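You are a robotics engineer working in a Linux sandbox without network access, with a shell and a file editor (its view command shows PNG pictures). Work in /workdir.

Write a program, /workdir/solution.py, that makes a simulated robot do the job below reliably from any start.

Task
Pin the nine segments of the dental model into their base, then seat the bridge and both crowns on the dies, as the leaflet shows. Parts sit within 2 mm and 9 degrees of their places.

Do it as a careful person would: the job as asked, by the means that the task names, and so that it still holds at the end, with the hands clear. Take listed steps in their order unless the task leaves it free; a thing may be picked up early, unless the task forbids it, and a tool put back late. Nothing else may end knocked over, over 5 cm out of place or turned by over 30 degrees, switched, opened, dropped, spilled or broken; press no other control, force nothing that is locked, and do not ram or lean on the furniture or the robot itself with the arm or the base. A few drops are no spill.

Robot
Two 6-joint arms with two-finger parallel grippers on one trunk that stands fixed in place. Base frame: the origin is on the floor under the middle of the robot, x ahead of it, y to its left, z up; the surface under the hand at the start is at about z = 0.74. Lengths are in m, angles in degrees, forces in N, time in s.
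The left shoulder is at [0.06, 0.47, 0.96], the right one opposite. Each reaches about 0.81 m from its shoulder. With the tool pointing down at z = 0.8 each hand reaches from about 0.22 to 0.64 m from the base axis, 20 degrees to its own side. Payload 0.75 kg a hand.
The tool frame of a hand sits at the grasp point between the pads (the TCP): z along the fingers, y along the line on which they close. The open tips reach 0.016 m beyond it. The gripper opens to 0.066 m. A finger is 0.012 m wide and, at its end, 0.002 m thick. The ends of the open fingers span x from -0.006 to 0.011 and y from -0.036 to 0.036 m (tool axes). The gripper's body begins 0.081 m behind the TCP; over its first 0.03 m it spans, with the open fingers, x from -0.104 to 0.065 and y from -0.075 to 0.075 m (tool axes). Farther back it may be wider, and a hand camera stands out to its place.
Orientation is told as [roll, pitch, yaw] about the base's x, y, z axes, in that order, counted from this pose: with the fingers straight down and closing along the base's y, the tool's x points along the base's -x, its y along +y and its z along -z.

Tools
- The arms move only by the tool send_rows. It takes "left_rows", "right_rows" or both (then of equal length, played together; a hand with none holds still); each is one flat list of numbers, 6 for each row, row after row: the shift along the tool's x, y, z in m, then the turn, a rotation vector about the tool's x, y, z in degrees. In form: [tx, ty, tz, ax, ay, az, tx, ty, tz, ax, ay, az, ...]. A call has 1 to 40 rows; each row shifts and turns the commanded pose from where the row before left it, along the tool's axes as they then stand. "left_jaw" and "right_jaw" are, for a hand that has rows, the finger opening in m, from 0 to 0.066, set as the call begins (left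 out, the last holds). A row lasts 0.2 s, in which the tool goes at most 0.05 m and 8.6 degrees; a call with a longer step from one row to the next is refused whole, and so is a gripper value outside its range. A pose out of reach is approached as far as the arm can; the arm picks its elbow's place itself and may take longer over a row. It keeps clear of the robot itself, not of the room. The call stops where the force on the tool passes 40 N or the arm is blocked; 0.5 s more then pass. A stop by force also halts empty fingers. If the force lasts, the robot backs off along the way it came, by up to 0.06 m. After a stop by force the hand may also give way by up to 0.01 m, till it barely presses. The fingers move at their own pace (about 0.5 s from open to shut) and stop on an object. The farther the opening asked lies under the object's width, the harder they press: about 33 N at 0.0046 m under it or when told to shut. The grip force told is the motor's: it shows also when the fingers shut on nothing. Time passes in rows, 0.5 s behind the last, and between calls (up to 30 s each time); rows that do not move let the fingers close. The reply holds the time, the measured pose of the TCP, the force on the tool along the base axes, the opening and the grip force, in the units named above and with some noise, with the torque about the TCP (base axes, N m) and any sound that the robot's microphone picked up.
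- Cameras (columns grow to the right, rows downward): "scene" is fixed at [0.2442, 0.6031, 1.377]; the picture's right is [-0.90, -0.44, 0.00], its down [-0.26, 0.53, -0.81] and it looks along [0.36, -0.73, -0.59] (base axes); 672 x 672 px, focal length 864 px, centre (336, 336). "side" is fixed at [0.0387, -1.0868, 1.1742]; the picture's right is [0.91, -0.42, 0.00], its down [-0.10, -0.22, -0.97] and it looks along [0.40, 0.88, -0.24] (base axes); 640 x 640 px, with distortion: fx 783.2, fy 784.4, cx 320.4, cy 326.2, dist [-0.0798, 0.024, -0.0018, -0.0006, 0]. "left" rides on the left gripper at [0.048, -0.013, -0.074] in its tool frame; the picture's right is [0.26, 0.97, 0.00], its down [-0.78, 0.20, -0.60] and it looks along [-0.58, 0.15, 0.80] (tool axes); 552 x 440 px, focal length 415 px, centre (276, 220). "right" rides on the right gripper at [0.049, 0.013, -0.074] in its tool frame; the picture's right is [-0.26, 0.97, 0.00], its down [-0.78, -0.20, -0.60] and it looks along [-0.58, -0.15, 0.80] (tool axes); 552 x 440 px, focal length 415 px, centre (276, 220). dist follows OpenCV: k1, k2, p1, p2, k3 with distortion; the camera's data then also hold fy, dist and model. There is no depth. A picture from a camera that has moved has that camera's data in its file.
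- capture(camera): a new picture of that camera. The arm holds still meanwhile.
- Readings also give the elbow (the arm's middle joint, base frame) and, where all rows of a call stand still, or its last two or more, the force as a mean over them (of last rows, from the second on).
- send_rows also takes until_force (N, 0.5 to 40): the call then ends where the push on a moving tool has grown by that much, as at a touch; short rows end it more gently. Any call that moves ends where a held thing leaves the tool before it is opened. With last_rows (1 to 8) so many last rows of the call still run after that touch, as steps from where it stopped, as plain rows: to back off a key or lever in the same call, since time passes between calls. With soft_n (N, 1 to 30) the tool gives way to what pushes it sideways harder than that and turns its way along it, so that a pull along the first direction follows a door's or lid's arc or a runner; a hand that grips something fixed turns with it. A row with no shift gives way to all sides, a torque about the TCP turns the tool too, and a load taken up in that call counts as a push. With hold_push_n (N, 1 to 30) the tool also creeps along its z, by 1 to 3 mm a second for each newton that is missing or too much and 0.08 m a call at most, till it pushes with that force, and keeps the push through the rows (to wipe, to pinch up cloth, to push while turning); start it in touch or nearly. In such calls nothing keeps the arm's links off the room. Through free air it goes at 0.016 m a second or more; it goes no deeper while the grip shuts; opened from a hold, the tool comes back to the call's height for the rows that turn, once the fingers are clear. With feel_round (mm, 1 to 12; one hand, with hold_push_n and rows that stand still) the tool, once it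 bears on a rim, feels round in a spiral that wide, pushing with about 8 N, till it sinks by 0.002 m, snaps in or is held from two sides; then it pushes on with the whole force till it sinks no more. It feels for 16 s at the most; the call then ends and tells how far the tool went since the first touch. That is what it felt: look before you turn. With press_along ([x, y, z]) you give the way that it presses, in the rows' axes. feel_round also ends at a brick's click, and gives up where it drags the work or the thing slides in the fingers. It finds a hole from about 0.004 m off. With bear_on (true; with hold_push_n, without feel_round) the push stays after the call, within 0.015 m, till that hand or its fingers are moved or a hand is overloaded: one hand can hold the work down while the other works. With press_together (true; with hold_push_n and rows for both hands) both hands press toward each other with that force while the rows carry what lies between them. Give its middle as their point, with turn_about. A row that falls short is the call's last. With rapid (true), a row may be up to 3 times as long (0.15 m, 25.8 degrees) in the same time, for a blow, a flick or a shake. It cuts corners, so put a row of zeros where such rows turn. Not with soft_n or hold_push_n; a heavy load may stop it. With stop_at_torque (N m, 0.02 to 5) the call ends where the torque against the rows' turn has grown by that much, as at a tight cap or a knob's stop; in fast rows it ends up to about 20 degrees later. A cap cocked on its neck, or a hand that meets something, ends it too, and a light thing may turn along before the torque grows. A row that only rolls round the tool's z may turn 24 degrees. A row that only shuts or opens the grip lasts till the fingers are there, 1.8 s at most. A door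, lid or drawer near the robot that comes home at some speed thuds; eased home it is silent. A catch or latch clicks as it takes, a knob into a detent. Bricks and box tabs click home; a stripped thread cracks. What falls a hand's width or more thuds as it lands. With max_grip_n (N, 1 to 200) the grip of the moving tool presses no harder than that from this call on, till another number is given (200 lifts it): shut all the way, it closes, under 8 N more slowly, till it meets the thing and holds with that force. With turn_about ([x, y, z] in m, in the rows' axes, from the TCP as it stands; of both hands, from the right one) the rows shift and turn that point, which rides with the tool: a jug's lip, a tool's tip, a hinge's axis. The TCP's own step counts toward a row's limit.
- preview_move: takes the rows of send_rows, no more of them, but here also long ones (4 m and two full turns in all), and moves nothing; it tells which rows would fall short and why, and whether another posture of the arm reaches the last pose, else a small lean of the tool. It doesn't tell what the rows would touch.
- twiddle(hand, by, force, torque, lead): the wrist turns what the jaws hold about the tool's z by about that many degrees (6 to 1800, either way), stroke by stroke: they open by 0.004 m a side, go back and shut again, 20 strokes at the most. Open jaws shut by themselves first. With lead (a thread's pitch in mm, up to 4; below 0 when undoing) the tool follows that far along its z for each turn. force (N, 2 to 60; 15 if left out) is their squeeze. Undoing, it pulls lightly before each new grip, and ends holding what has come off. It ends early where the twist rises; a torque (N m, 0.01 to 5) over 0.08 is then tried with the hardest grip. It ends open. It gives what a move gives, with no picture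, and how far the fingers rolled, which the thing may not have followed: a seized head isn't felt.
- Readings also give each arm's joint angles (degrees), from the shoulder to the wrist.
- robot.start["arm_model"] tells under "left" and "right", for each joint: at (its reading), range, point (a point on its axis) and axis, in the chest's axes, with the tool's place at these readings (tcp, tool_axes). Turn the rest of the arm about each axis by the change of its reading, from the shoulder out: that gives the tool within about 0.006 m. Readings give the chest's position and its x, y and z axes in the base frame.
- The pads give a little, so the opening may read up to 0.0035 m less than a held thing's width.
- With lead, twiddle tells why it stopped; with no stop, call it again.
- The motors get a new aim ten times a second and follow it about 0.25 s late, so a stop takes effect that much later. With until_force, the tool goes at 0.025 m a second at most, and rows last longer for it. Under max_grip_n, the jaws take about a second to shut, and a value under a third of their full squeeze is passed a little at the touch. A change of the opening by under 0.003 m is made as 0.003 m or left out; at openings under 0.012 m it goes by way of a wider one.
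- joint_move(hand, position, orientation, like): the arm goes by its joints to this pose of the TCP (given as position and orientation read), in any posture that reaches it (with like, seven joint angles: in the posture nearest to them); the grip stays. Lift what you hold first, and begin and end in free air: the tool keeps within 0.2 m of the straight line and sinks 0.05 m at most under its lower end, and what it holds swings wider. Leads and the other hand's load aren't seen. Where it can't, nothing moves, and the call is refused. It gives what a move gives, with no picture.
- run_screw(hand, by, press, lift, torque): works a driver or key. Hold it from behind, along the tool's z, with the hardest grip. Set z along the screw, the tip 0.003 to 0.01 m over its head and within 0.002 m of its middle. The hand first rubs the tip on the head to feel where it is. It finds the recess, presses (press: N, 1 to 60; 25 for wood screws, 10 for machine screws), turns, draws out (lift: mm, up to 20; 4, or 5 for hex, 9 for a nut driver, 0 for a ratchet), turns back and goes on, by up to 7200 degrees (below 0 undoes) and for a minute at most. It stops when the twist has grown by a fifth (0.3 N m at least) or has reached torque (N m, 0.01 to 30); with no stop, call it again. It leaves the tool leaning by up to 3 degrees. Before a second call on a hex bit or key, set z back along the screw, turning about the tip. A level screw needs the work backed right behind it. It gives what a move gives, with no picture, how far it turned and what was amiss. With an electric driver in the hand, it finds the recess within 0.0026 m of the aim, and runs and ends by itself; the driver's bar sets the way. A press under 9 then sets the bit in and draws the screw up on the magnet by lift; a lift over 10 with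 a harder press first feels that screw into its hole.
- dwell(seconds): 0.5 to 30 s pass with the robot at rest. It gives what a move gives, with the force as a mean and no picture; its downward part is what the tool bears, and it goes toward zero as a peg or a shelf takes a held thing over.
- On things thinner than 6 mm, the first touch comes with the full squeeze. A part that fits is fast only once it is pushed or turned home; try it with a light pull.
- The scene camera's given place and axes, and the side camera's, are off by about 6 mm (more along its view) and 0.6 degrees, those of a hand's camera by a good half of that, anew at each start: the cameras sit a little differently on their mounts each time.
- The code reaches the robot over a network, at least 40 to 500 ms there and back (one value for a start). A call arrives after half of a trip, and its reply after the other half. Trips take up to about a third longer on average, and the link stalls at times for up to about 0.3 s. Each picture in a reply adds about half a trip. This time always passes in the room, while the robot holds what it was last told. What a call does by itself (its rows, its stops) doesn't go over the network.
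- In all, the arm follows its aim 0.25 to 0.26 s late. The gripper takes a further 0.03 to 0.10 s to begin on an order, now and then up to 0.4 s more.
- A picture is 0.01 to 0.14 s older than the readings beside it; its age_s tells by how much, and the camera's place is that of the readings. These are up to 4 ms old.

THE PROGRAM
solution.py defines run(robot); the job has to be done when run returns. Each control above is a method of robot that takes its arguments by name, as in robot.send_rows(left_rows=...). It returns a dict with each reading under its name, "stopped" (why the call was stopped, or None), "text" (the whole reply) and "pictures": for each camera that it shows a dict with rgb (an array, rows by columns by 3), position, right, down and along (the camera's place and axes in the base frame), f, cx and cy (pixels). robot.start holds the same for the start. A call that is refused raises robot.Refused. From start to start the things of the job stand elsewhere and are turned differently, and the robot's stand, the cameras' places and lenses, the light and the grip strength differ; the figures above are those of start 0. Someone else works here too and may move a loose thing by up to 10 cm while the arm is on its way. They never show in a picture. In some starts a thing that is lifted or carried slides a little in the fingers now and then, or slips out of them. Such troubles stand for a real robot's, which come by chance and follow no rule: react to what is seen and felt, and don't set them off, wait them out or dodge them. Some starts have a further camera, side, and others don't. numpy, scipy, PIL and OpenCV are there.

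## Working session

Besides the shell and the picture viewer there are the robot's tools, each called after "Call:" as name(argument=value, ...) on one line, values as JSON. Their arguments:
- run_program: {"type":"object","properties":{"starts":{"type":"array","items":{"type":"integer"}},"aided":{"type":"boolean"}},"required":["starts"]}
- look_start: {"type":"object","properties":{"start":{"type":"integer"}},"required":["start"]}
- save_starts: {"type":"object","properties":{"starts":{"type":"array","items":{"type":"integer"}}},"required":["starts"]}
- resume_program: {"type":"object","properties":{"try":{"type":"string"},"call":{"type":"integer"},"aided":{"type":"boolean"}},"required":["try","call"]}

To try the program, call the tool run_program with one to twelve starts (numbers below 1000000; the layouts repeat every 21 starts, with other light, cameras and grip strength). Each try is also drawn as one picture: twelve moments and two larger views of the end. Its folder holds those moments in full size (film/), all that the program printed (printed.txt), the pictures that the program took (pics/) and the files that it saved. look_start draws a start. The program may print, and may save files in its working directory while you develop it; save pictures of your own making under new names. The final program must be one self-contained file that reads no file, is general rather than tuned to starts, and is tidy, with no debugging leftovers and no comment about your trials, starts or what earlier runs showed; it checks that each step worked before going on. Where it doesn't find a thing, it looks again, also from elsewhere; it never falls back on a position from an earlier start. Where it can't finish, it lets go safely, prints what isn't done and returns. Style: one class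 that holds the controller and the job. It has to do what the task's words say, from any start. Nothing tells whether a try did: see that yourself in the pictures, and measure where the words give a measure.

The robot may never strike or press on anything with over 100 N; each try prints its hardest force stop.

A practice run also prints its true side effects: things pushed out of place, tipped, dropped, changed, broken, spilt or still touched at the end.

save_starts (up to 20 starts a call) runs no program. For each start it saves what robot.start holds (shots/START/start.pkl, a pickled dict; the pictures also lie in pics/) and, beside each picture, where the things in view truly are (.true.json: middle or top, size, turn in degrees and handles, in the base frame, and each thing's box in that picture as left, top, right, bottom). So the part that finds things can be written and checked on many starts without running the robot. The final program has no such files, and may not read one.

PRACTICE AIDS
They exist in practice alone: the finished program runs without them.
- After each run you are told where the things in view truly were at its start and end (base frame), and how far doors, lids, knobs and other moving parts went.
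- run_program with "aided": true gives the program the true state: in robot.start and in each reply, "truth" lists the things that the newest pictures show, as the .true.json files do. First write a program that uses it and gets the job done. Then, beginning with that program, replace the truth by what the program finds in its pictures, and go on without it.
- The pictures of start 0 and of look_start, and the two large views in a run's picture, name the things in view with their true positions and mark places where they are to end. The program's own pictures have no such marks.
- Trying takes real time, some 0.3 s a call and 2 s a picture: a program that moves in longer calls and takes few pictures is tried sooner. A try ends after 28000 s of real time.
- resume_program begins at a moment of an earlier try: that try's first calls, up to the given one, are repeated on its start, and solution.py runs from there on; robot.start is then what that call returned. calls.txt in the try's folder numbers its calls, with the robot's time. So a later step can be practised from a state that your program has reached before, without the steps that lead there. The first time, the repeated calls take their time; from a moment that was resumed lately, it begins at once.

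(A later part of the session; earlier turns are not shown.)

```bash
cd /workdir && sed -n 520,1000p job.py
```

```text
def camera_pose(shot):
    left, _, right = np.linalg.svd(np.array([shot['right'], shot['down'], shot['along']]).T)
    return pose(left @ right, np.array(shot['position']) * 1e3)


def project(picture, points):
    """Pixels of points in the camera's axes."""
    return points[..., :2] / np.maximum(points[..., 2:], 1.) * picture.focal + picture.centre


def rays_through(picture, pixels):
    return unit(np.c_[(pixels - picture.centre) / picture.focal, np.ones(len(pixels))])


def colours_at(image, pixels):
    pixels = pixels.astype(np.float32)
    return cv2.remap(image, pixels[..., 0], pixels[..., 1], cv2.INTER_LINEAR, borderMode=cv2.BORDER_REPLICATE)


def in_view(picture, pixels, border=4):
    return np.all((pixels > border) & (pixels < picture.size - 1 - border), axis=-1)


def cast(bodies, origin, rays):
    """For each ray the first (body, piece) that it meets, (-1, -1) for none, and that piece's tint."""
    depths, hits, tints = np.full(len(rays), np.inf), np.full((len(rays), 2), -1), np.zeros((len(rays), 4))
    for number, (place, shape) in enumerate(bodies):
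        start, directions = put(inverse(place), origin), rays @ place[:3, :3]
        for index, solid in enumerate(shape.solids):
            toward = solid.centre - start
            near = np.flatnonzero(toward @ toward - np.maximum(directions @ toward, 0) ** 2 < solid.radius ** 2)
            if len(near):
                found = entry(solid.planes, start, directions[near])
                first = (found > 0) & (found < depths[near])
                depths[near[first]], hits[near[first]], tints[near[first]] = found[first], (number, index), solid.tint
    return hits, tints


def agreement(changes, tints):
    """How far changes of colour go the expected ways."""
    return (changes * tints[..., :3]).sum(-1) + np.abs(changes).mean(-1) * np.abs(tints[..., 3])


def find_edges(picture, pixels, normals, tints, reach):
    """How far along each normal the colour changes most steeply in the expected way, and whether it does at all."""
    steps = np.arange(-reach - 2, reach + 2.1, .5)
    colours = colours_at(picture.image, pixels[:, None] + normals[:, None] * steps[:, None])
    inner, outer = (colours[:, :-4] + colours[:, 1:-3]) / 2, (colours[:, 3:-1] + colours[:, 4:]) / 2
    # Ratios of colours hold in light and shade alike.
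    gates = np.clip(agreement(np.log((inner + 10) / (outer + 10)), tints[:, None]) / .08, 0, 1)
    scores = np.linalg.norm(inner - outer, axis=2) * gates / np.minimum(5 + (inner + outer).mean(2) / 25, 11)
    # A glossy thing has glints within, so its outermost edge counts.
    peaks = np.pad((scores[:, 1:-1] >= scores[:, :-2]) & (scores[:, 1:-1] > scores[:, 2:]), ((0, 0), (1, 1)))
    clear = np.tanh(scores / 2.5) ** 2 * peaks
    outermost = clear * np.cumprod(1 - .8 * clear[:, ::-1], 1)[:, ::-1] / (1 - .8 * clear)
    merits = np.where(tints[:, 3:] != 0, outermost, scores) * np.exp(-.5 * (steps[2:-2] / (reach + 1)) ** 2)
    best = np.clip(merits.argmax(1), 1, scores.shape[1] - 2)
    before, peak, after = (scores[np.arange(len(best)), best + i] for i in (-1, 0, 1))
    between = np.clip(.5 * (before - after) / np.minimum(before - 2 * peak + after, -1e-6), -1, 1)
    return steps[best + 2] + .5 * between, peak > 1


# ----------------------------------------------------------------------------------------------------- the job

FRAMES = [hand + kind for hand in SIDE for kind in ('', ' joints', ' camera')] + list(SHAPES)
SLOT = {name: slice(6 * i, 6 * i + 6) for i, name in enumerate(FRAMES)}
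SWAY, IN_SLOT, IN_SEAT = spread(1., .3), spread((.2, .2, .1), (.5, .5, 1)), spread(.2, .7)
CRUISE, NEAR_EDGE, FAR_EDGE, ARM_SPAN = BENCH + 88, 160., 605., 760.
GENTLE, FIRM, EMPTY, SUPPORT_WIDTH = 7., 18., .8, 48.
# Where the right hand looks from afar (x, y, azimuth); the left one does the like on its side.
LOOKOUTS = ((500, -210, -5), (520, -90, 25), (450, -300, -20), (600, -200, 15), (300, -25, 80), (300, -250, -60),
            (350, -325, -60), (450, -475, -20), (450, -475, 0))
STROKE, HOVER, DRIFT, MEETING = 11., 1.4, .27, 70.


class Trouble(Exception):
    """A step did not work."""


class DentalJob:
    """The controller of both arms and the job that it does."""

    def __init__(self, robot):
        self.robot = robot
        self.reply = robot.start
        self.random = np.random.default_rng(0)
        self.joints = {hand: read_joints(robot.start, hand) for hand in SIDE}
        self.offsets = {hand: np.zeros(6) for hand in SIDE}
        self.parent, self.local = {}, {}
        self.covariance = np.zeros((6 * len(FRAMES),) * 2)
        self.command, self.mount = {hand: forward(hand, self.joints[hand])[0] for hand in SIDE}, {}
        self.leaning = {hand: np.zeros(6) for hand in SIDE}
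        self.trail = {hand: np.r_[SAG, FRICTION] for hand in SIDE}
        self.trail_doubt = {hand: np.diag(np.radians([.05] + [.25] * 5 + [.1, .2] + [.1] * 4) ** 2) for hand in SIDE}
        self.done, self.turned, self.lifted = set(), set(), set()
        self.hand, self.mishaps = 'right', 0
        for hand in SIDE:
            self.mount[hand] = inverse(forward(hand, self.joints[hand])[0]) @ camera_pose(robot.start['pictures'][hand])
            self.assume(hand, None, np.eye(4), SWAY)
            self.assume(hand + ' camera', hand, self.mount[hand], spread((3, 3, 5), .2))
            self.loosen(hand + ' joints', np.diag(np.radians([1.5, 1, 1, 3, 3, 1.5]) ** 2))

    # ------------------------------------------------------------------------------------ where things are

    def assume(self, name, parent, place, covariance):
        """Forgets what was known of a frame and puts it at a place in its parent."""
        self.parent[name], self.local[name] = parent, place
        self.covariance[SLOT[name]] = self.covariance[:, SLOT[name]] = 0
        self.loosen(name, covariance)

    def loosen(self, name, covariance):
        self.covariance[SLOT[name], SLOT[name]] += covariance

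    def assume_lying(self, name, place, shift, turn):
        """Puts a part loose on a level surface, with so much doubt about its place and yaw."""
        level = adjoint(inverse(place) @ at(*put(place, SHAPES[name].middle)))
        self.assume(name, None, place, level @ spread((shift, shift, .5), (2.5, 2.5, turn)) @ level.T)

    def slacken(self, name, degrees):
        """Allows for a thing's having turned so far: on the bench, about the pads, or in its holes."""
        if self.parent[name] is None:
            level = adjoint(pose(self.world(name)[:3, :3].T))
            self.loosen(name, level @ spread(np.array([.6, .6, 0]) * degrees, .4 * UP * degrees) @ level.T)
        elif self.parent[name] in SIDE:
            to_pads = adjoint(inverse(self.local[name]) @ at(*NIB))
            self.loosen(name, to_pads @ spread(.06 * degrees, PARTS[name].give * degrees * [.4, 1, .4]) @ to_pads.T)
        else:
            self.loosen(name, spread(.15 * degrees, PARTS[name].give * degrees))

    def world(self, name):
        if name in SIDE:
            return forward(name, self.joints[name] + self.offsets[name])[0] @ self.local[name]
        return self.world(self.parent[name]) @ self.local[name] if self.parent[name] else self.local[name]

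    def twists(self, name):
        """How each error of the estimate would move a frame."""
        twists = self.twists(self.parent[name]) if self.parent[name] else np.zeros((6, len(self.covariance)))
        twists[:, SLOT[name]] = adjoint(self.world(name))
        if name in SIDE:
            twists[:, SLOT[name + ' joints']] = forward(name, self.joints[name] + self.offsets[name])[1]
        return twists

    def relative_twists(self, name, viewer):
        return adjoint(inverse(self.world(name))) @ (self.twists(name) - self.twists(viewer))

    def hand_over(self, name, parent):
        """From now on the part moves with another parent."""
        change = np.eye(len(self.covariance))
        change[SLOT[name]] = self.relative_twists(name, parent)
        self.covariance = change @ self.covariance @ change.T
        self.parent[name], self.local[name] = parent, inverse(self.world(parent)) @ self.world(name)

    def snapshot(self):
        return dict(self.parent), dict(self.local), dict(self.offsets), self.covariance.copy()

    def restore(self, snapshot, correction=None):
        self.parent, self.local, self.offsets, self.covariance = (kept.copy() for kept in snapshot)
        if correction is not None:
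            self.local = {name: place @ step(correction[SLOT[name]]) for name, place in self.local.items()}
            self.offsets = {hand: old + correction[SLOT[hand + ' joints']] for hand, old in self.offsets.items()}

    def opening(self, hand):
        return self.reply[hand + '_grip_width'] * 1e3

    def held_by(self, hand):
        return [name for name in PARTS if self.parent.get(name) == hand]

    def things(self, without=()):
        """(pose, model) of all things that stand somewhere, the supports first."""
        names = [name for name in SHAPES if name in self.local and self.parent[name] not in SIDE]
        bodies = [(self.world(name), SHAPES[name]) for name in names if name not in without]
        return bodies + [(self.world('base'), FOOT)]

    def obstacles(self, name):
        """Points on all that a hand must keep off near a part: the other things, the trunk, and a leaning wall
        wherever the leaflet could be."""
        y, z = box(range(-330, 331, 12), range(0, 280, 10), [0]).T[:2]
        leaflet = np.c_[max(self.world(name)[0, 3] + 25, FAR_EDGE) + .73 * z, y, BENCH + z]
        trunk = np.c_[np.full(len(y), NEAR_EDGE), y / 2, BENCH + z]
        return np.vstack([cloud(self.things(without=[name]), 2), leaflet, trunk])

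    def bench_map(self, low, high):
        """A grid of points just over the bench and the supports, and for each the support's number (else -1)."""
        points = np.dstack(np.meshgrid(*map(np.arange, low, high, (2, 2)), [BENCH + 5], indexing='ij')).astype(float)
        numbers = np.full(points.shape[:2], -1)
        for number, (name, support) in enumerate(SUPPORTS.items()):
            over = covers(support.shape, put(inverse(self.world(name)), points))
            numbers[over], points[over, 2] = number, support.top + 5
        return points, numbers

    # ---------------------------------------------------------------------------------------------- seeing

    def capture(self, hand):
        shot = self.robot.capture(camera=hand)['pictures'][hand]
        # The camera's place differs a little from the readings; a large difference means that a joint has slipped.
        tool, twists, _ = forward(hand, self.joints[hand])
        drift = gap(tool, camera_pose(shot) @ inverse(self.mount[hand]))
        size = np.linalg.norm(drift[:3])
        self.mount[hand] = step(.3 * drift / max(size, 1)) @ self.mount[hand]
        slip = np.clip((size - .8) / .6, 0, 1) * adjoint(tool) @ drift
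        self.joints[hand] = self.joints[hand] + np.linalg.lstsq(twists, slip, rcond=None)[0]
        self.loosen(hand, spread(.12, .05))
        image = shot['rgb'].astype(np.float32)
        return SimpleNamespace(hand=hand, camera=hand + ' camera', image=image, size=np.array(image.shape[1::-1]),
                               focal=shot['f'], centre=np.array([shot['cx'], shot['cy']]) - .5)

    def outline(self, picture, names):
        """Points where the named things' outlines should show in the picture, and the change of colour there."""
        scene = [(name, self.world(name), shape) for name, shape in SHAPES.items() if name in self.local]
        for hand in SIDE:
            body = fingers if hand == picture.hand else whole_hand
            scene += [(hand, *piece) for piece in body(self.world(hand), self.opening(hand))]
        camera = self.world(picture.camera)
        found = []
        for number, (name, place, shape) in enumerate(scene):
            if name in names:
                view = inverse(camera) @ place
                points, turn = put(view, shape.points), view[:3, :3].T
                facing = [(points * (normals @ turn)).sum(1) < 0 for normals in (shape.normals, shape.next_normals)]
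                rim = (facing[0] != facing[1]) & (points[:, 2] > 30) & in_view(picture, project(picture, points))
                if name in SIDE:
                    rim &= shape.points[:, 2] > -20
                points, runs = points[rim], shape.runs[rim] @ turn
                across = np.cross(points, runs)
                across *= np.sign((across * ((shape.normals + shape.next_normals)[rim] @ turn)).sum(1))[:, None]
                lengths = np.linalg.norm(project(picture, points + runs) - project(picture, points), axis=1)
                found.append(np.c_[points, across, lengths, np.full(len(points), number), shape.owners[rim]])
        found = np.vstack(found)
        points, across, owners = found[:, :3], found[:, 3:6], found[:, 7:].astype(int)
        across = across / (np.linalg.norm(across[:, :2], axis=1, keepdims=True) + 1e-9)
        pixels, normals = project(picture, points), across[:, :2]
        probes = rays_through(picture, np.vstack([pixels + normals * out for out in (-2.5, -.4, 2.)]))
        hits, tints = cast([body[1:] for body in scene], camera[:3, 3], probes @ camera[:3, :3].T)
        hits, tints = hits.reshape(3, -1, 2), tints.reshape(3, -1, 4)
        hiding = np.array([name in SIDE and name not in names for name, _, _ in scene] + [False])
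        change = np.c_[(tints[1] - tints[2])[:, :3], tints[1:, :, 3].max(0)]
        keep = (hits[1] == owners).all(1) & ~hiding[hits[..., 0]].any(0) & (tints[1] != tints[2]).any(1)
        points, across = points[keep], across[keep]
        slopes = picture.focal / points[:, 2:] * across @ camera[:3, :3].T
        return SimpleNamespace(
            names=np.array([name for name, _, _ in scene])[owners[keep, 0]], points=put(camera, points),
            pixels=pixels[keep], normals=normals[keep], weights=np.minimum(found[keep, 6] / 2, 1),
            tints=(change[keep] / np.abs(change[keep]).sum(1, keepdims=True) ** .5).astype(np.float32),
            slopes=np.c_[slopes, np.cross(put(camera, points), slopes)])

    def search(self, names, pictures):
        """A correction that brings the first named thing, with those on it, near its outline in the pictures."""
        place = self.world(names[0])
        twists = self.relative_twists(names[0], pictures[0].camera)
        root = np.linalg.cholesky(twists @ self.covariance @ twists.T + spread(.01, .01))
        views, stiffness = [], np.zeros((6, 6))
        for picture in pictures:
            outline = self.outline(picture, names)
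            if len(outline.points):
                some = self.random.choice(len(outline.points), 160, p=outline.weights / outline.weights.sum())
                to_camera, points = inverse(self.world(picture.camera)), outline.points[some]
                pixels = outline.pixels[some]
                nudged = [points + twist[:3] + np.cross(twist[3:], points) for twist in (adjoint(place) @ root).T * .01]
                moves = (project(picture, put(to_camera, nudged)) - pixels) / .01
                views.append((picture, pixels, outline.normals[some], outline.tints[some], moves.astype(np.float32)))
                stiffness += np.einsum('ink,jnk->ij', moves, moves) / 160 / len(pictures)
        widest = np.sqrt(np.linalg.eigvalsh(stiffness)[-1])
        guesses = self.random.standard_normal((int(np.clip(400 * widest, 600, 9000)), 6)) * 1.5
        guesses[0] = 0
        for radius in (7, 5, 3.5, 2.5, 2, 1.5, 1.5)[0 if widest > 8 else 2:]:
            scores = -.004 * (guesses ** 2).sum(1)
            for picture, pixels, normals, tints, moves in views:
                image = cv2.GaussianBlur(picture.image, (0, 0), radius / 2.5)
                moved = pixels + np.tensordot(guesses, moves, 1)
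                inner, outer = (colours_at(image, moved + normals * out) for out in (-radius, radius))
                contrast = agreement(inner - outer, tints) / ((inner + outer) @ np.full(3, 1 / 6, np.float32) + 25)
                scores += (np.tanh(contrast / .3).clip(-.3) * in_view(picture, moved, 0)).mean(1) / len(views)
            best = guesses[np.argsort(-scores)[:40]]
            scatter = np.linalg.cholesky(np.linalg.inv(2 * np.eye(6) + stiffness / (.4 * radius) ** 2))
            guesses = np.vstack([best, np.repeat(best, 20, 0) + self.random.standard_normal((800, 6)) @ scatter.T])
        return self.covariance @ twists.T @ np.linalg.solve(root.T, best[0])

    def shown(self, names, pictures):
        """The share of the named things' outlines that the pictures show where they are expected."""
        found = total = 0.
        for picture in pictures:
            outline = self.outline(picture, names)
            if len(outline.points):
                misses, sharp = find_edges(picture, outline.pixels, outline.normals, outline.tints, 2)
                found += outline.weights @ (sharp & (np.abs(misses) < 1))
                total += outline.weights.sum()
        return found / max(total, 20)

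    def weigh_edges(self, picture, names, reach, correction):
        """What the edges near the outlines tell of the estimate's errors: an information matrix and vector."""
        information, pull = np.zeros_like(self.covariance), np.zeros(len(self.covariance))
        outline = self.outline(picture, names)
        if not len(outline.points):
            return information, pull
        misses, sharp = find_edges(picture, outline.pixels, outline.normals, outline.tints, reach)
        weights = outline.weights * sharp / (1 + (misses / (.3 * reach + .1)) ** 2) ** 2 / .5 ** 2
        for name in set(outline.names):
            mine = outline.names == name
            rows = outline.slopes[mine] @ (self.twists(name) - self.twists(picture.camera))
            # Blur and tint may swell or shift an outline as a whole, which tells nothing of its pose.
            bias = np.c_[np.ones(mine.sum()), outline.normals[mine]]
            weighted = weights[mine, None] * bias
            taken_up = np.linalg.solve(bias.T @ weighted + np.diag(np.array([.3, .15, .15]) ** -2), weighted.T)
            weighing = weights[mine] * rows.T - rows.T @ weighted @ taken_up
            information += weighing @ rows
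            pull += weighing @ (misses[mine] + rows @ correction)
        return information, pull

    def observe(self, name, *pictures, least=.5):
        """Fits a thing, and the parts on it, to the pictures. Returns the share of the outline that was found;
        with less than the least share the estimate stays as it was and 0 is returned."""
        names = [name] + [part for part in PARTS if self.parent.get(part) == name]
        before = self.snapshot()
        correction = self.search(names, pictures)
        for reach in (4, 3, 2, 2, 2):
            self.restore(before, correction)
            information, pull = map(sum, zip(*(self.weigh_edges(each, names, reach, correction) for each in pictures)))
            covariance = np.linalg.solve(np.eye(len(pull)) + self.covariance @ information, self.covariance)
            correction = covariance @ pull
        self.restore(before, correction)
        self.covariance = (covariance + covariance.T) / 2
        share = self.shown(names, pictures)
        if share < least:
            self.restore(before)
        return share * (share >= least)

    def best_fit(self, name, pictures, suppose, options, least=.5, enough=.8, handicap=0.):
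        """Supposes one option after another and fits a thing to the pictures, till a fit is good enough. Keeps the
        best fit, giving later ones a handicap, and returns its share."""
        before = self.snapshot()
        best = -np.inf, 0., before
        for number, option in enumerate(options):
            self.restore(before)
            suppose(option)
            share = self.observe(name, *pictures, least=least)
            if share and share - handicap * number > best[0]:
                best = share - handicap * number, share, self.snapshot()
            if share > enough:
                break
        self.restore(best[2])
        return best[1]

    def follow(self, name, pictures):
        """Fits a thing to the pictures; if they don't agree well, allows for its having moved farther."""
        if name in SUPPORTS:
            limits = dict(least=.4, enough=.6, handicap=.09)
        elif PARTS[name].dies:
            limits = dict(least=.3 if self.parent[name] else .2, enough=.7, handicap=.08)
        else:
            limits = dict(handicap=.035)
        return self.best_fit(name, pictures, lambda degrees: self.slacken(name, degrees), (0, 5, 14), **limits)

    def hangs_on(self, name, picture):
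        """Tells whether a stand has come along with a part that was lifted off it."""
        part, before = PARTS[name], self.snapshot()
        hangs = self.follow(part.support, [picture]) < .6
        if hangs:
            doubt = adjoint(part.slot) @ spread(2, 8) @ adjoint(part.slot).T
            self.assume(part.support, None, self.world(name) @ inverse(part.slot), doubt)
            hangs = self.best_fit(part.support, [picture], lambda _: None, range(3), least=.85) > 0
        self.restore(before)
        return hangs

    def stump_shows(self, die, picture):
        """Tells whether the colour of a die's stump is seen where a crown should hide it."""
        shape, view = SHAPES[die], inverse(self.world(picture.camera)) @ self.world(die)
        points = (shape.points[shape.owners == len(shape.solids) - 1] + shape.solids[-1].centre) / 2
        colours = np.log(colours_at(picture.image, project(picture, put(view, points))[None])[0] + 10)
        return np.mean(agreement(colours - colours.mean(1, keepdims=True), np.array(shape.solids[-1].tint)) > .3) > .4

    def screens(self, name, picture):
        """(pose, model) of all that could hide a part in a picture, the supports first."""
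        other = OTHER[picture.hand]
        return (self.things(without=[name]) + fingers(self.world(picture.hand), self.opening(picture.hand))
                + whole_hand(self.world(other), self.opening(other)))

    def read_cusps(self, name, picture):
        """A crown's outline is the same all round, but its cusps show how it is turned: at the true yaw the picture
        is alike at all four. Corrects the yaw where that is plain to see."""
        place, camera = self.world(name), self.world(picture.camera)
        turns, grid, eye = np.arange(-45, 45), np.linspace(-CUSP_RADIUS, CUSP_RADIUS, 11), camera[:3, 3]
        patch = np.array([point for point in box(grid, grid, [0]) if np.linalg.norm(point) <= CUSP_RADIUS])
        cusps = np.array([put(at(0, 0, 0, turn), CUSPS) for turn in turns]).reshape(-1, 3)
        pixels = project(picture, put(inverse(camera) @ place, cusps[:, None] + patch))
        hits, _ = cast([(place, SHAPES[name])] + self.screens(name, picture), eye, unit(put(place, cusps) - eye))
        if unit(put(inverse(place), eye))[2] < .34 or hits[:, 0].any() or not in_view(picture, pixels).all():
            print('   cusps hidden', unit(put(inverse(place), eye))[2], np.mean(hits[:, 0] != 0))
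            return
        levels = np.log(colours_at(picture.image, pixels) + 10)
        patterns = unit((levels - levels.mean(1, keepdims=True)).reshape(len(turns), 4, -1))
        likeness = ((patterns.sum(1) ** 2).sum(1) - 4) / 12
        turn = turns[likeness.argmax()]
        print('   cusps', turn, likeness.max(), likeness[45])
        if likeness.max() > .4 and abs(turn) > 3:
            self.local[name] = self.local[name] @ at(0, 0, 0, turn)

    def likely_places(self, name, picture):
        """Where a support's footprint shows best in the picture, laid flat on the bench."""
        support, cell = SUPPORTS[name], 2.5
        solid = support.shape.solids[0]
        x, y = np.meshgrid(np.arange(240, 800, cell), np.arange(-500, 500, cell), indexing='ij')
        camera = self.world(picture.camera)
        points = np.dstack([x, y, np.full(x.shape, support.top + solid.corners[:, 2].mean())])
        pixels = project(picture, put(inverse(camera), points))
        rays = unit(points.reshape(-1, 3) - camera[:3, 3])
        hits, _ = cast(fingers(self.world(picture.hand), self.opening(picture.hand)), camera[:3, 3], rays)
        seen = cv2.erode(np.float32(in_view(picture, pixels) & (hits[:, 0] < 0).reshape(x.shape)), np.ones((5, 5)))
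        flat = colours_at(cv2.GaussianBlur(picture.image, (0, 0), .8), pixels)
        level = np.log(flat + 10) @ np.float32(support.hue)
        around = cv2.blur(level * seen, (13, 13)) / (cv2.blur(seen, (13, 13)) + 1e-3)
        level = np.tanh((level - around) / .25) * seen
        scores = []
        for yaw in support.yaws:
            kernel = np.zeros((91, 91), np.float32)
            corners = put(at(0, 0, 0, yaw), solid.corners)[:, 1::-1] / cell + 45
            border = cv2.convexHull(corners.round().astype(np.int32))
            cv2.drawContours(kernel, [border], 0, 1, 2 if name == 'base' else cv2.FILLED)
            scores.append(cv2.filter2D(level.astype(np.float32), -1, kernel - cv2.blur(kernel, (9, 9))))
        best, turned = np.max(scores, 0), np.argmax(scores, 0)
        if name != 'base':
            best[y * SIDE[support.hand] < -40] = 0
        for other in SUPPORTS.keys() & self.local.keys() - {name}:
            best[covers(SHAPES[other], put(inverse(self.world(other)), points))] = 0
        for _ in range(7):
            spot = np.unravel_index(best.argmax(), best.shape)
            best[np.hypot(x - x[spot], y - y[spot]) < 25] = 0
            yield at(x[spot], y[spot], support.top, support.yaws[turned[spot]])

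    def spot(self, name, picture):
        """Looks for a support all over the picture."""
        def suppose(place):
            for part_name, part in PARTS.items():
                if part.support == name and part_name not in self.local:
                    self.assume(part_name, name, part.slot, IN_SLOT)
            self.assume(name, None, place, spread((25, 25, .5), (.1, .1, 5)))
            # The place was taken from this picture, so it shares the camera's error.
            twists = self.relative_twists(name, picture.camera)
            sight = unit(put(inverse(place), self.world(picture.camera)[:3, 3]))
            rows = np.vstack([np.cross(sight, np.eye(3)) @ twists[:3], twists[5] * 100])
            gain = self.covariance @ rows.T @ np.linalg.inv(rows @ self.covariance @ rows.T + 5 ** 2 * np.eye(4))
            self.covariance -= gain @ rows @ self.covariance
        return self.best_fit(name, [picture], suppose, list(self.likely_places(name, picture)), least=.6)

    def oddness(self, name, picture, points, numbers):
        """How far the picture shows a lone spot of a part's colour at each point of a map; NaN where it shows none of
        the surface there."""
        camera = self.world(picture.camera)
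        pixels = project(picture, put(inverse(camera), points))
        visible = in_view(picture, pixels)
        hits, _ = cast(self.screens(name, picture), camera[:3, 3], unit(points[visible] - camera[:3, 3]))
        visible[visible] = hits[:, 0] == numbers[visible]
        level = np.log(colours_at(cv2.GaussianBlur(picture.image, (0, 0), 1.2), pixels) + 10)
        change, seen = np.zeros_like(level), np.zeros(numbers.shape, np.float32)
        for number in np.unique(numbers):
            mask = cv2.erode(np.float32(visible & (numbers == number)), np.ones((5, 5)))
            around = cv2.blur(level * mask[..., None], (25, 25)) / (cv2.blur(mask, (25, 25))[..., None] + 1e-4)
            change += mask[..., None] * (level - around) * (1 if number < 0 else .3)
            seen += mask
        odd = cv2.blur(agreement(change, np.float32(SHAPES[name].solids[0].tint)), (3, 3))
        clutter = np.maximum(odd, .35 * cv2.blur(np.abs(change).mean(2), (3, 3)))
        ring = cv2.circle(np.zeros((35, 35), np.uint8), (17, 17), 16, 1, 2)
        return np.where(seen, cv2.dilate(odd, np.ones((5, 5))) - cv2.dilate(clutter, ring), np.nan)

    def gloss(self, name, picture):
        """A merit for how far the picture is busy with glints within a part's outline, and dark in its mouths."""
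        place, camera = self.world(name), self.world(picture.camera)
        middle = project(picture, put(inverse(camera) @ place, SHAPES[name].middle))
        pixels = middle + box(range(-48, 49, 2), range(-48, 49, 2), [0])[:, :2]
        hits, tints = cast([(place, SHAPES[name])], camera[:3, 3], rays_through(picture, pixels) @ camera[:3, :3].T)
        level, peak = (np.log(colours_at(image, pixels[None])[0] + 10).mean(1)
                       for image in (picture.image, cv2.dilate(picture.image, np.ones((3, 3)))))
        busy, dark = np.tanh((peak - level) / .15) - .5, np.tanh((np.median(level) - peak - .3) / .2)
        return .4 * busy @ (hits[:, 0] == 0) + .3 * dark @ (tints == TINT['dark']).all(1)

    def try_places(self, name, picture, places, shift, turn):
        """Fits a loose part to a picture from each of some places. Returns the merits and poses of the fits."""
        part, before, merits, glosses, fits = PARTS[name], self.snapshot(), [], [], []
        for place in places:
            self.assume_lying(name, place, shift, turn)
            share = self.observe(name, picture, least=0)
```

```bash
cd /workdir && sed -n 1000,1460p job.py
```

```text
            share = self.observe(name, picture, least=0)
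            fits.append(self.world(name))
            free = clearance(self.things(without=[name]), put(fits[-1], part.shape.points[::5]) + 2 * UP) > 0
            merits.append((share * free - part.least_share) * self.outline(picture, [name]).weights.sum())
            glosses.append(self.gloss(name, picture) if part.dies else 0.)
            self.restore(before)
        return np.add(merits, glosses) - max(glosses), np.array(fits)

    # ---------------------------------------------------------------------------------------------- moving

    def note(self, reply):
        """Takes in new readings. What was learnt of an arm in one posture fades as it moves to another."""
        self.reply = reply
        for hand in SIDE:
            joints = read_joints(reply, hand)
            travel, self.joints[hand] = np.abs(joints - self.joints[hand]), joints
            keep = np.exp(-max(travel.sum() - .006, 0) / 3)
            self.local[hand] = step(keep * gap(np.eye(4), self.local[hand]))
            self.covariance[SLOT[hand]] *= keep
            self.covariance[:, SLOT[hand]] *= keep
            self.loosen(hand, (1 - keep ** 2) * SWAY)
            self.trail_doubt[hand] += np.diag(min(travel.max(), .4) ** 1.4 * np.r_[.004, [.016] * 5, [.004] * 6]) ** 2

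    def joints_for(self, hand, tool):
        """The readings at which the tool truly has this pose."""
        joints = solve_arm(hand, tool @ inverse(self.local[hand]))
        if joints is None:
            raise Trouble(f'a pose is out of the {hand} arm\'s reach')
        return joints - self.offsets[hand]

    def lead(self, hand, goal, ways):
        """The command that holds the joints at a goal against their weight, and against friction along the ways."""
        command = goal + trail_terms(hand, goal, ways) @ self.trail[hand]
        command[2] = max(command[2], np.radians(14))
        return command

    def learn_trail(self, hand, start, ways):
        """Notes how far the joints that slid stayed behind their command."""
        joints, doubt, commanded = self.joints[hand], self.trail_doubt[hand], solve_arm(hand, self.command[hand])
        if commanded is None:
            return
        rows = trail_terms(hand, joints, ways)
        surprise = commanded - joints - rows @ self.trail[hand]
        slid = (np.abs(ways) == 1) & ((ways * (joints - start) > np.radians(.15)) | (ways * surprise > 0))
        tool, twists, _ = forward(hand, joints)
        scatter = np.linalg.solve(adjoint(inverse(tool)) @ twists, spread(.45, .2) ** .5)[slid]
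        rows, noise = rows[slid], scatter @ scatter.T + np.radians(.025) ** 2 * np.eye(slid.sum())
        gain = doubt @ rows.T @ np.linalg.inv(rows @ doubt @ rows.T + noise)
        self.trail[hand] += gain @ surprise[slid]
        doubt -= gain @ rows @ doubt

    def order(self, control, **arguments):
        """Calls one of the robot's controls and takes in its reply."""
        try:
            self.note(control(**arguments))
        except self.robot.Refused as refusal:
            raise Trouble(f'a move was refused ({refusal})') from None
        if self.reply['stopped']:
            self.command = {hand: forward(hand, self.joints[hand])[0] for hand in SIDE}
            raise Trouble(f'a move was stopped ({self.reply["stopped"]})')

    def set_jaws(self, hand, opening, rows=3, **options):
        self.order(self.robot.send_rows, **{hand + '_rows': [0.] * 6 * rows, hand + '_jaw': opening / 1e3}, **options)

    def shut(self, hand, force):
        """Shuts the jaws, or changes their squeeze. The plaster is brittle: it stands only one firm grip."""
        self.set_jaws(hand, 0, rows=8, max_grip_n=force)

    def command_joints(self, hand, joints):
        """Sets an arm's command: by the joints, which is the more exact, or by rows where the hands are to meet."""
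        tool, before = forward(hand, joints)[0], self.command[hand]
        position = (tool[:3, 3] / 1e3).round(4).tolist()
        orientation = Rotation.from_matrix(tool[:3, :3] @ DOWN).as_euler('xyz', degrees=True).round(1).tolist()
        tool = self.command[hand] = tool_from(position, orientation)
        if min(np.linalg.norm((each - self.command[OTHER[hand]])[:3, 3]) for each in (before, tool)) > MEETING:
            self.order(self.robot.joint_move, hand=hand, position=position, orientation=orientation,
                       like=np.insert(np.degrees(joints), 2, 0).tolist())
            return
        way, rows = gap(before, tool), []
        count = int(max(np.linalg.norm(way[:3]) / 12, np.degrees(np.linalg.norm(way[3:])) / 4)) + 2
        for start, end in zip(range(count), range(1, count + 1)):
            rows += list(gap(step(way * start / count), step(way * end / count)) * np.repeat([1e-3, np.degrees(1)], 3))
        self.order(self.robot.send_rows, **{hand + '_rows': rows})

    def swing(self, hand, tool):
        """A move by the joints through free air."""
        goal = self.joints_for(hand, tool)
        self.leaning[hand] = np.sign(goal - self.joints[hand])
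        self.command_joints(hand, self.lead(hand, goal, self.leaning[hand]))

    def move(self, hand, tool, learn=False):
        """A short straight move. Where the shoulder has to turn back, the joints first take up their slack, so that
        all set off together."""
        start, goal = self.joints[hand], self.joints_for(hand, tool)
        ways = np.clip((goal - start) / DECISIVE * 8, -1, 1)
        if ways[1] * self.leaning[hand][1] < -.5:
            self.command_joints(hand, self.lead(hand, start, ways * [.5, .75, .2, 0, 0, 0]))
        self.command_joints(hand, self.lead(hand, goal, ways))
        self.leaning[hand] = ways
        if learn:
            if np.linalg.norm(put(self.world(hand), NIB) - put(tool, NIB)) > 9:
                raise Trouble(f'the {hand} hand is held up')
            self.learn_trail(hand, start, ways)

    def turn_joints(self, hand, turns):
        """Turns some joints a little. The others get a command amid their friction, where its scatter is not felt."""
        self.leaning[hand] = np.where(turns, np.sign(turns), -.2 * self.leaning[hand])
        self.command_joints(hand, self.lead(hand, self.joints[hand] + turns, self.leaning[hand]))

    def rates(self, hand, point):
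        """How a point of the hand moves and turns with each joint."""
        return adjoint(at(*-point)) @ forward(hand, self.joints[hand] + self.offsets[hand])[1]

    def way_up(self, hand, tool, pivot, rise):
        """The tool's twist for a rise of the pivot, with just so much of a turn about it that no joint rests on
        the way: a resting joint sticks, and would keep its error."""
        turns = np.radians(.4) * np.array(list(product(range(-6, 7), repeat=3)))
        ways, joints = np.c_[np.tile(rise, (len(turns), 1)), turns] @ adjoint(at(*pivot)).T, self.joints_for(hand, tool)
        changes = ways @ np.linalg.inv(forward(hand, joints)[1]).T
        stretch = np.maximum(np.degrees(joints + changes)[:, 1] - 65, 0)
        merits = np.abs(changes / DECISIVE).min(1).clip(max=1.3) - 10 * np.linalg.norm(turns, axis=1) - stretch / 4
        return adjoint(inverse(tool)) @ ways[merits.argmax()]

    def stroke(self, hand, tool, way):
        """Goes up the way and down it to a pose. Like strokes trail alike, so each teaches the next."""
        self.move(hand, tool @ step(way), learn=np.linalg.norm(gap(self.world(hand), tool)[:3]) < 5)
        self.move(hand, tool, learn=True)
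        return np.linalg.norm(put(self.world(hand), NIB) - put(tool, NIB))

    def lift(self, hand, height):
        start = self.world(hand)
        for rise in (12, height):
            self.move(hand, within_reach(hand, raised(start, rise), 4))

    def apart(self, hand, tools, other_tool):
        """The least room between the hands, truly and by their readings, which the robot's own guard goes by."""
        def read(side, tool):
            return forward(side, self.joints_for(side, tool))[0]
        room = np.inf
        for mine, other in ((tools, other_tool), ([read(hand, tool) for tool in tools], read(OTHER[hand], other_tool))):
            body = [piece for tool in mine for piece in whole_hand(tool, 30)]
            room = min(room, clearance(body, cloud(whole_hand(other, 66), 6)))
        return room

    def route(self, hand, tool):
        """Stops on a way to a pose that leads over the top of everything on the bench."""
        def high(place):
            return within_reach(hand, raised(place, max(0., CRUISE - self.lowest(hand, place))), 12)

        def off_trunk(place):
            x, y, _ = cloud(whole_hand(place, 66), 4).T
            return at(max(0., NEAR_EDGE + 45 - x[np.abs(y) < 260].min(initial=np.inf)), 0, 0) @ place
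        start = self.world(hand)
        first, last = (self.joints_for(hand, high(place)) + self.offsets[hand] for place in (start, tool))
        count = int(np.degrees(np.abs(last - first) * [1, 1, 1, 1, 1, .5]).max() / 22) + 1
        stops = [high(forward(hand, joints)[0] @ self.local[hand]) for joints in np.linspace(first, last, count + 1)]
        stops[1:-1] = map(off_trunk, stops[1:-1])
        rising, sinking = stops[0][2, 3] > start[2, 3] + 8, stops[-1][2, 3] > tool[2, 3] + 8
        return stops[:int(rising)] + stops[1:count + int(sinking)] + [tool]

    def travel(self, hand, tool, opening=None, meeting=False):
        """Goes to a pose and sets the jaws on the way. Unless the hands are to meet, the other makes way where it
        has to; tells whether it did."""
        stops, other = self.route(hand, tool), OTHER[hand]
        in_the_way = not meeting and clearance([piece for stop in stops for piece in whole_hand(stop, 66)],
                                               cloud(whole_hand(self.world(other), 66), 6)) < 18
        if in_the_way:
            for stop in self.route(other, self.lookout(other)):
                self.swing(other, stop)
        for stop in stops[:-1]:
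            self.swing(hand, stop)
        if opening is not None and abs(opening - self.opening(hand)) > 3:
            self.set_jaws(hand, opening)
        self.swing(hand, tool)
        self.order(self.robot.dwell, seconds=.5)
        return in_the_way

    def lowest(self, hand, tool):
        """How low a hand in a pose reaches, with what it holds."""
        held = [(raised(tool @ self.local[name], 6), SHAPES[name]) for name in self.held_by(hand)]
        return cloud(whole_hand(tool, 30) + held)[:, 2].min()

    # -------------------------------------------------------------------------------------------- planning

    def looking_at(self, hand, target, azimuth, tilt, distance, low=8.):
        """The tool pose that shows the target a little beyond the middle of the picture, clear of the fingers."""
        ahead = put(self.local[hand + ' camera'], rotation_of([np.radians(low), 0, 0]) @ (distance * UP))
        tools = [pose(aimed(azimuth, lean), target) @ at(*-ahead) for lean in range(tilt, 46, 3)]
        return next((tool for tool in tools if reach_left(hand, tool) > 25), tools[-1])

    def strain(self, hand, tools):
        """A cost that rises toward the ends of the arm's reach and the wrist's straight posture."""
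        cost = 0.
        for tool in tools:
            joints = solve_arm(hand, tool) if reach_left(hand, tool) > 3 else None
            if joints is None:
                return np.inf
            _, upper, bend, _, wrist, roll = np.degrees(joints - self.offsets[hand])
            if upper > 67 or not 18 < bend < 133 or wrist > 117 or abs(roll) > 160:
                return np.inf
            cost = max(cost, 60 / reach_left(hand, tool) + max(0., 25 - wrist) / 4 + max(0., upper - 63) / 3
                       + max(0., bend - 122) / 4)
        return cost

    def reaching(self, hand, grip, *places):
        """The strain of holding a part in each of some places, and over them."""
        return self.strain(hand, [raised(place @ grip.tool, height) for place in places for height in (0, 40)])

    def choices(self, name, hand, rest, *sources):
        """(cost, grip) of a hand's grips on a part in a rest, for its seat and for the sources, best first."""
        seat, options = self.world('base') @ PARTS[name].seat, []
        for grip in grips(name, rest):
            cost = grip.cost + steepness(grip)
            if cost < HOPELESS:
                options.append((cost + self.reaching(hand, grip, seat, *sources) + self.whim(), grip))
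        return sorted(options, key=lambda option: option[0])

    def whim(self):
        """After mishaps chance has a say in all plans, so that the same is not tried again and again."""
        return min(self.mishaps, 3) * self.random.random()

    def crowding(self, name, grip, points):
        """A cost for the room that a grip lacks at the part's seat."""
        tool = self.world('base') @ PARTS[name].seat @ grip.tool
        if put(grip.tool, FINGERTIP)[:, 2].min() < .5 or overlap([(tool, PALM)], points, 6) > 0:
            return np.inf
        height, depth = release_height(tool, grip.width, points), PARTS[name].depth
        return (6 * max(height - 1, 0) + 150 * max(height - .66 * depth, 0)) / depth

    def open_width(self, name, grip):
        return loosened(grip.width) if self.parent[name] == 'base' else min(grip.width + 15, 66)

    def has_room(self, tool, opening, points):
        return overlap(fingers(tool, opening), points, .5) < 0 and overlap([(tool, PALM)], points, 6) < 0

    def plan_grip(self, name, source=None):
        """The best hand and grip for both taking and setting a part; the cost is infinite if there is none."""
        source, points = self.world(name) if source is None else source, self.obstacles(name)
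        best = SimpleNamespace(cost=np.inf, hand=PARTS[name].hand, grip=None)
        for hand in [PARTS[name].hand] if self.parent[name] == PARTS[name].support else SIDE:
            for cost, grip in self.choices(name, hand, rest_of(name, source), source):
                if cost >= best.cost:
                    break
                cost += self.crowding(name, grip, points)
                if cost < best.cost and self.has_room(source @ grip.tool, self.open_width(name, grip), points):
                    best = SimpleNamespace(cost=cost, hand=hand, grip=grip)
        return best

    def setters(self, name, hand, rest, points, count):
        """(cost, grip) of a hand's best grips for setting a part that it takes from a rest."""
        options = []
        for cost, grip in self.choices(name, hand, rest):
            if cost > HOPELESS or sum(price < cost + 1 for price, _ in options) >= count:
                break
            options.append((cost + self.crowding(name, grip, points), grip))
        return sorted(options, key=lambda option: option[0])[:count]

    def takers(self, name, hand, points):
        """The ways in which a hand could take a part from the other and set it. Crowns are too small for that."""
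        return [] if PARTS[name].dies else self.setters(name, hand, None, points, 80)[::4]

    def prospects(self, name, points):
        """For each rest of a part (cost, hand, grip) of the best ways to get it from there into its seat."""
        found = [[] for _ in rests(name)]
        for hand in SIDE:
            takers = self.takers(name, OTHER[hand], points)
            for options, rest in zip(found, (rest_of(name, place) for place in rests(name))):
                firmest = sorted(grips(name, rest), key=lambda grip: grip.cost)[:60:3]
                passes = [(grip.cost + taker_for(grip, takers)[0] + PASSING, grip) for grip in firmest]
                options += [(cost, hand, grip) for cost, grip in self.setters(name, hand, rest, points, 6) + passes
                            if cost < HOPELESS]
        return found

    def plan_lay(self, name, holds):
        """Picks one of some (hand, grip) pairs, and a tool pose at which to let a part go on a free spot of the bench,
        so that it comes to lie the best way for being taken again."""
        shape, points = SHAPES[name], self.obstacles(name)
        yards = [yard for yard in box(range(270, 451, 30), range(-420, 421, 60), [BENCH])
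                 if np.linalg.norm((points - yard)[:, :2], axis=1).min() > 70]
        onward, best = self.prospects(name, points), SimpleNamespace(cost=np.inf)
        for _ in range(6000):
            hand, grip = holds[self.random.integers(len(holds))]
            tool = pose(aimed(self.random.uniform(0, 360), self.random.uniform(-40, 75)))
            place = tool @ inverse(grip.tool)
            heights = [cloud(bodies)[:, 2].min() for bodies in (
                [(place, shape)], fingers(raised(tool, 1), grip.width + 14), [(raised(tool, -6), PALM)])]
            spot = yards[self.random.integers(len(yards))] - [*put(place, shape.middle)[:2], min(heights) - 2]
            tool, place = at(*spot) @ tool, at(*spot) @ place
            number, rest, sureness = settle(name, place)
            cost = grip.cost + (heights[0] - min(heights)) / 3 + 5 * (1 - sureness) + self.reaching(hand, grip, place)
            if cost < best.cost:
                # A rest from which the seat can't be reached is still the better the more upright it is.
                cost += min([HOPELESS + 10 * (1 - rest[2, 2])]
                            + [price + self.reaching(side, each, rest) for price, side, each in onward[number]])
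            if cost < best.cost and self.has_room(tool, grip.width + 14, points):
                best = SimpleNamespace(cost=cost, hand=hand, grip=grip, tool=tool, rest=rest)
        if best.cost == np.inf:
            raise Trouble(f'there is no place to lay the {name} down')
        return best

    def plan_pick(self, name):
        """The hand and grip with which to take a loose part: to set it, else to pass it to the other hand, else to
        lay it down in a better way."""
        source, points, best = self.world(name), self.obstacles(name), self.plan_grip(name)
        if best.cost < AWKWARD:
            return best
        holds = [(grip.cost + self.reaching(hand, grip, source) + self.whim(), hand, grip)
                 for hand, grip in product(SIDE, grips(name, rest_of(name, source)))]
        holds = [(cost, hand, grip) for cost, hand, grip in sorted(holds, key=lambda hold: hold[0])
                 if cost < HOPELESS and self.has_room(source @ grip.tool, self.open_width(name, grip), points)][:100]
        takers = {hand: self.takers(name, OTHER[hand], points) for hand in SIDE}
        for cost, hand, grip in holds:
            cost += taker_for(grip, takers[hand])[0] + PASSING
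            if cost < best.cost:
                best = SimpleNamespace(cost=cost, hand=hand, grip=grip)
        if best.cost < HOPELESS:
            return best
        if not holds:
            raise Trouble(f'there is no way to hold the {name}')
        return self.plan_lay(name, [(hand, grip) for cost, hand, grip in holds if cost < holds[0][0] + 4])

    def plan_meeting(self, name, tools):
        """A place in the air for a part at which each hand, from its own side, can have its pose on it."""
        points, options = self.obstacles(name), []
        for rotation in Rotation.random(6000, self.random).as_matrix():
            place = pose(rotation, self.random.uniform((340, -90, 900), (480, 90, 990)))
            wrists = {hand: put(place @ tool, -WRIST * UP) for hand, tool in tools.items()}
            if wrists['left'][1] - wrists['right'][1] > 170:
                options.append((sum(self.strain(hand, [place @ tool, place @ at(0, 0, 30) @ tool @ at(0, 0, -80)])
                                    for hand, tool in tools.items()) - rotation[2, 2], place))
        for cost, place in sorted(options, key=lambda option: option[0]):
            behind = [place @ tool @ at(0, 0, -60) for tool in tools.values()]
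            if cost < np.inf and all(self.has_room(tool, 40, points) for tool in behind):
                return place
        raise Trouble(f'there is no place at which to pass the {name} over')

    def plan_turn(self, name):
        """A place for a support, a little turned and shifted, at which its parts are best in reach, and a grip
        across the support that brings it there."""
        hand, shape, start = SUPPORTS[name].hand, SHAPES[name], self.world(name)
        parts = [part for part in PARTS if self.parent[part] == name]
        others = self.things(without=[name, *parts])

        def room(place):
            points = put(place, shape.points[::3])
            return np.minimum([clearance(others, points), FAR_EDGE - points[:, 0].max()], 15)
        options = []
        for turn, (x, y) in product((-20, -10, 0, 10, 20), product((-22, 0, 22), repeat=2)):
            place = at(x, y, 0) @ start @ at(0, 0, 0, turn)
            if np.all(room(place) >= room(start)):
                costs = [self.choices(part, hand, None, place @ self.local[part])[0][0] for part in parts]
                options.append((sum(costs) + abs(turn) / 50 + np.hypot(x, y) / 100, place))
        points = cloud(others, 3)
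        handles = [at(0, 0, BENCH + 3 - start[2, 3]) @ pose(aimed(azimuth, tilt)) @ at(*-NIB)
                   for azimuth, tilt in product((0, 180), (15, 25, 35))]
        for cost, place in sorted(options, key=lambda option: option[0]):
            strains = [self.reaching(hand, SimpleNamespace(tool=handle), start, place)
                       if all(overlap(whole_hand(each @ handle, 66), points, 2) < 0 for each in (start, place))
                       else np.inf for handle in handles]
            if cost + min(strains) < np.inf:
                return place, handles[np.argmin(strains)]
        self.turned.add(name)
        raise Trouble(f'there is no better place for the {name}')

    def plan_view(self, hand, name, place, tilts, other_eye=None, other_tool=None):
        """A pose from which a hand has a clear view of a part in a place: from another side than the other eye, and
        past the other hand at its work."""
        shape, points = SHAPES[name], self.obstacles(name)[::3]
        target, marks = put(place, shape.middle), put(place, shape.points[shape.points[:, 2] >= 0][::25])
        work = [] if other_tool is None else [raised(other_tool, height) for height in (0, 25, 45)]
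        screens = self.things(without=[name]) + (whole_hand(other_tool, 8) if work else []) + [(place, shape)]
        other_sight = np.zeros(3) if other_eye is None else unit(other_eye - target)
        options = []
        for turn, tilt, distance in product(range(-45, 61, 15), tilts, (190, 230, 280, 340)):
            view = self.looking_at(hand, target, bearing(hand, target) - SIDE[hand] * turn, tilt, distance)
            eye = put(view, self.local[hand + ' camera'][:3, 3])
            cost = distance / 100 + self.strain(hand, [view]) / 4 + 4 * (unit(eye - target) @ other_sight) ** 2
            options.append((cost + self.whim() / 3, view, eye))
        best = np.inf, None
        for cost, view, eye in sorted(options, key=lambda option: option[0]):
            if cost >= best[0]:
                break
            if overlap(whole_hand(view, 66), points, 18) < 0 and (not work or self.apart(OTHER[hand], work, view) > 28):
                cost += 4 * np.mean(cast(screens, eye, unit(marks - eye))[0][:, 0] != len(screens) - 1)
                best = min(best, (cost, view), key=lambda option: option[0])
        if best[1] is None:
            raise Trouble(f'there is no place from which to watch the {name}')
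        return best[1]

    # --------------------------------------------------------------------------------------------- the work

    def lookout(self, hand, number=0):
        """Poses high over a hand's side of the bench."""
        x, y, azimuth = LOOKOUTS[number]
        return self.looking_at(hand, np.array([x, -SIDE[hand] * y, BENCH]), -SIDE[hand] * azimuth, -5, 420, low=3)

    def find(self, name, hand=None, first=0):
        """Looks for a support from one lookout after another."""
        hand = hand or SUPPORTS[name].hand
        for number in np.roll(range(4), -first):
            self.travel(hand, self.lookout(hand, number), 66)
            if self.spot(name, self.capture(hand)):
                return
        raise Trouble(f'the {name} is not to be seen')

    def calibrate(self, hand):
        """Finds how a hand's camera sits, from the outline of the fingers."""
        for number, opening in enumerate((30, 44, 20, 36)):
            self.travel(hand, self.lookout(hand, number), opening)
            if self.best_fit(hand, [self.capture(hand)], lambda _: None, range(4), least=.82, enough=1):
                return
        raise Trouble(f'the {hand} camera does not show the fingers')

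    def prepare(self):
        """Calibrates the hand cameras on the fingers and the arms on the base, and finds all things."""
        for hand in SIDE:
            self.calibrate(hand)
        self.find('base', first=1)
        for hand in ('right', 'left'):
            for azimuth, tilt, distance in ((35, 5, 260), (70, 25, 170), (20, 22, 170)):
                view = self.looking_at(hand, self.world('base')[:3, 3], -SIDE[hand] * azimuth, tilt, distance)
                self.travel(hand, view, 66)
                self.observe('base', self.capture(hand))
            for name, support in SUPPORTS.items():
                if name != 'base' and support.hand == hand:
                    self.find(name)

    def sees(self, name):
        """Measures a part, and what it stands on, with the working hand's camera; tells whether it is there."""
        picture, parent = self.capture(self.hand), self.parent[name]
        return (self.follow(parent if parent in SUPPORTS else name, [picture]) > 0
                and self.shown([name], [picture]) > .7 * PARTS[name].least_share
                and not (parent == 'base' and any(self.stump_shows(die, picture) for die in PARTS[name].dies)))

    def look_at_part(self, name):
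        if not self.sees(name):
            raise Trouble(f'the {name} is not where it was')

    def stands_there(self, name):
        """Takes a near look at a standing part, if possible from where it will be taken; tells whether it is there."""
        if self.parent[name] != 'base':
            self.slacken(self.parent[name], 2.5)
        plan, target = self.plan_grip(name), put(self.world(name), 10 * UP)
        self.hand = plan.hand
        azimuths = [np.degrees(np.arctan2(*(self.world(name) @ plan.grip.tool)[1::-1, 2]))] if plan.grip else []
        azimuths.append(bearing(self.hand, target))
        tools = [self.looking_at(self.hand, target, azimuth, 12, 190) for azimuth in azimuths]
        self.travel(self.hand, next((tool for tool in tools if self.strain(self.hand, [tool]) < np.inf), tools[-1]), 60)
        return self.sees(name)

    def look_down(self, name, place, other_eye=None):
        """A picture of a part in a place from above; None where the working hand can't get one."""
        try:
            view = self.plan_view(self.hand, name, place, (-20, -5), other_eye)
        except Trouble:
            return None
        self.travel(self.hand, view, 66)
        return self.capture(self.hand)

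    def lies_there(self, name, spot, radius, last):
        """Looks at a spot from two sides and tells whether a part lies near it. Tries all its rests and yaws."""
```

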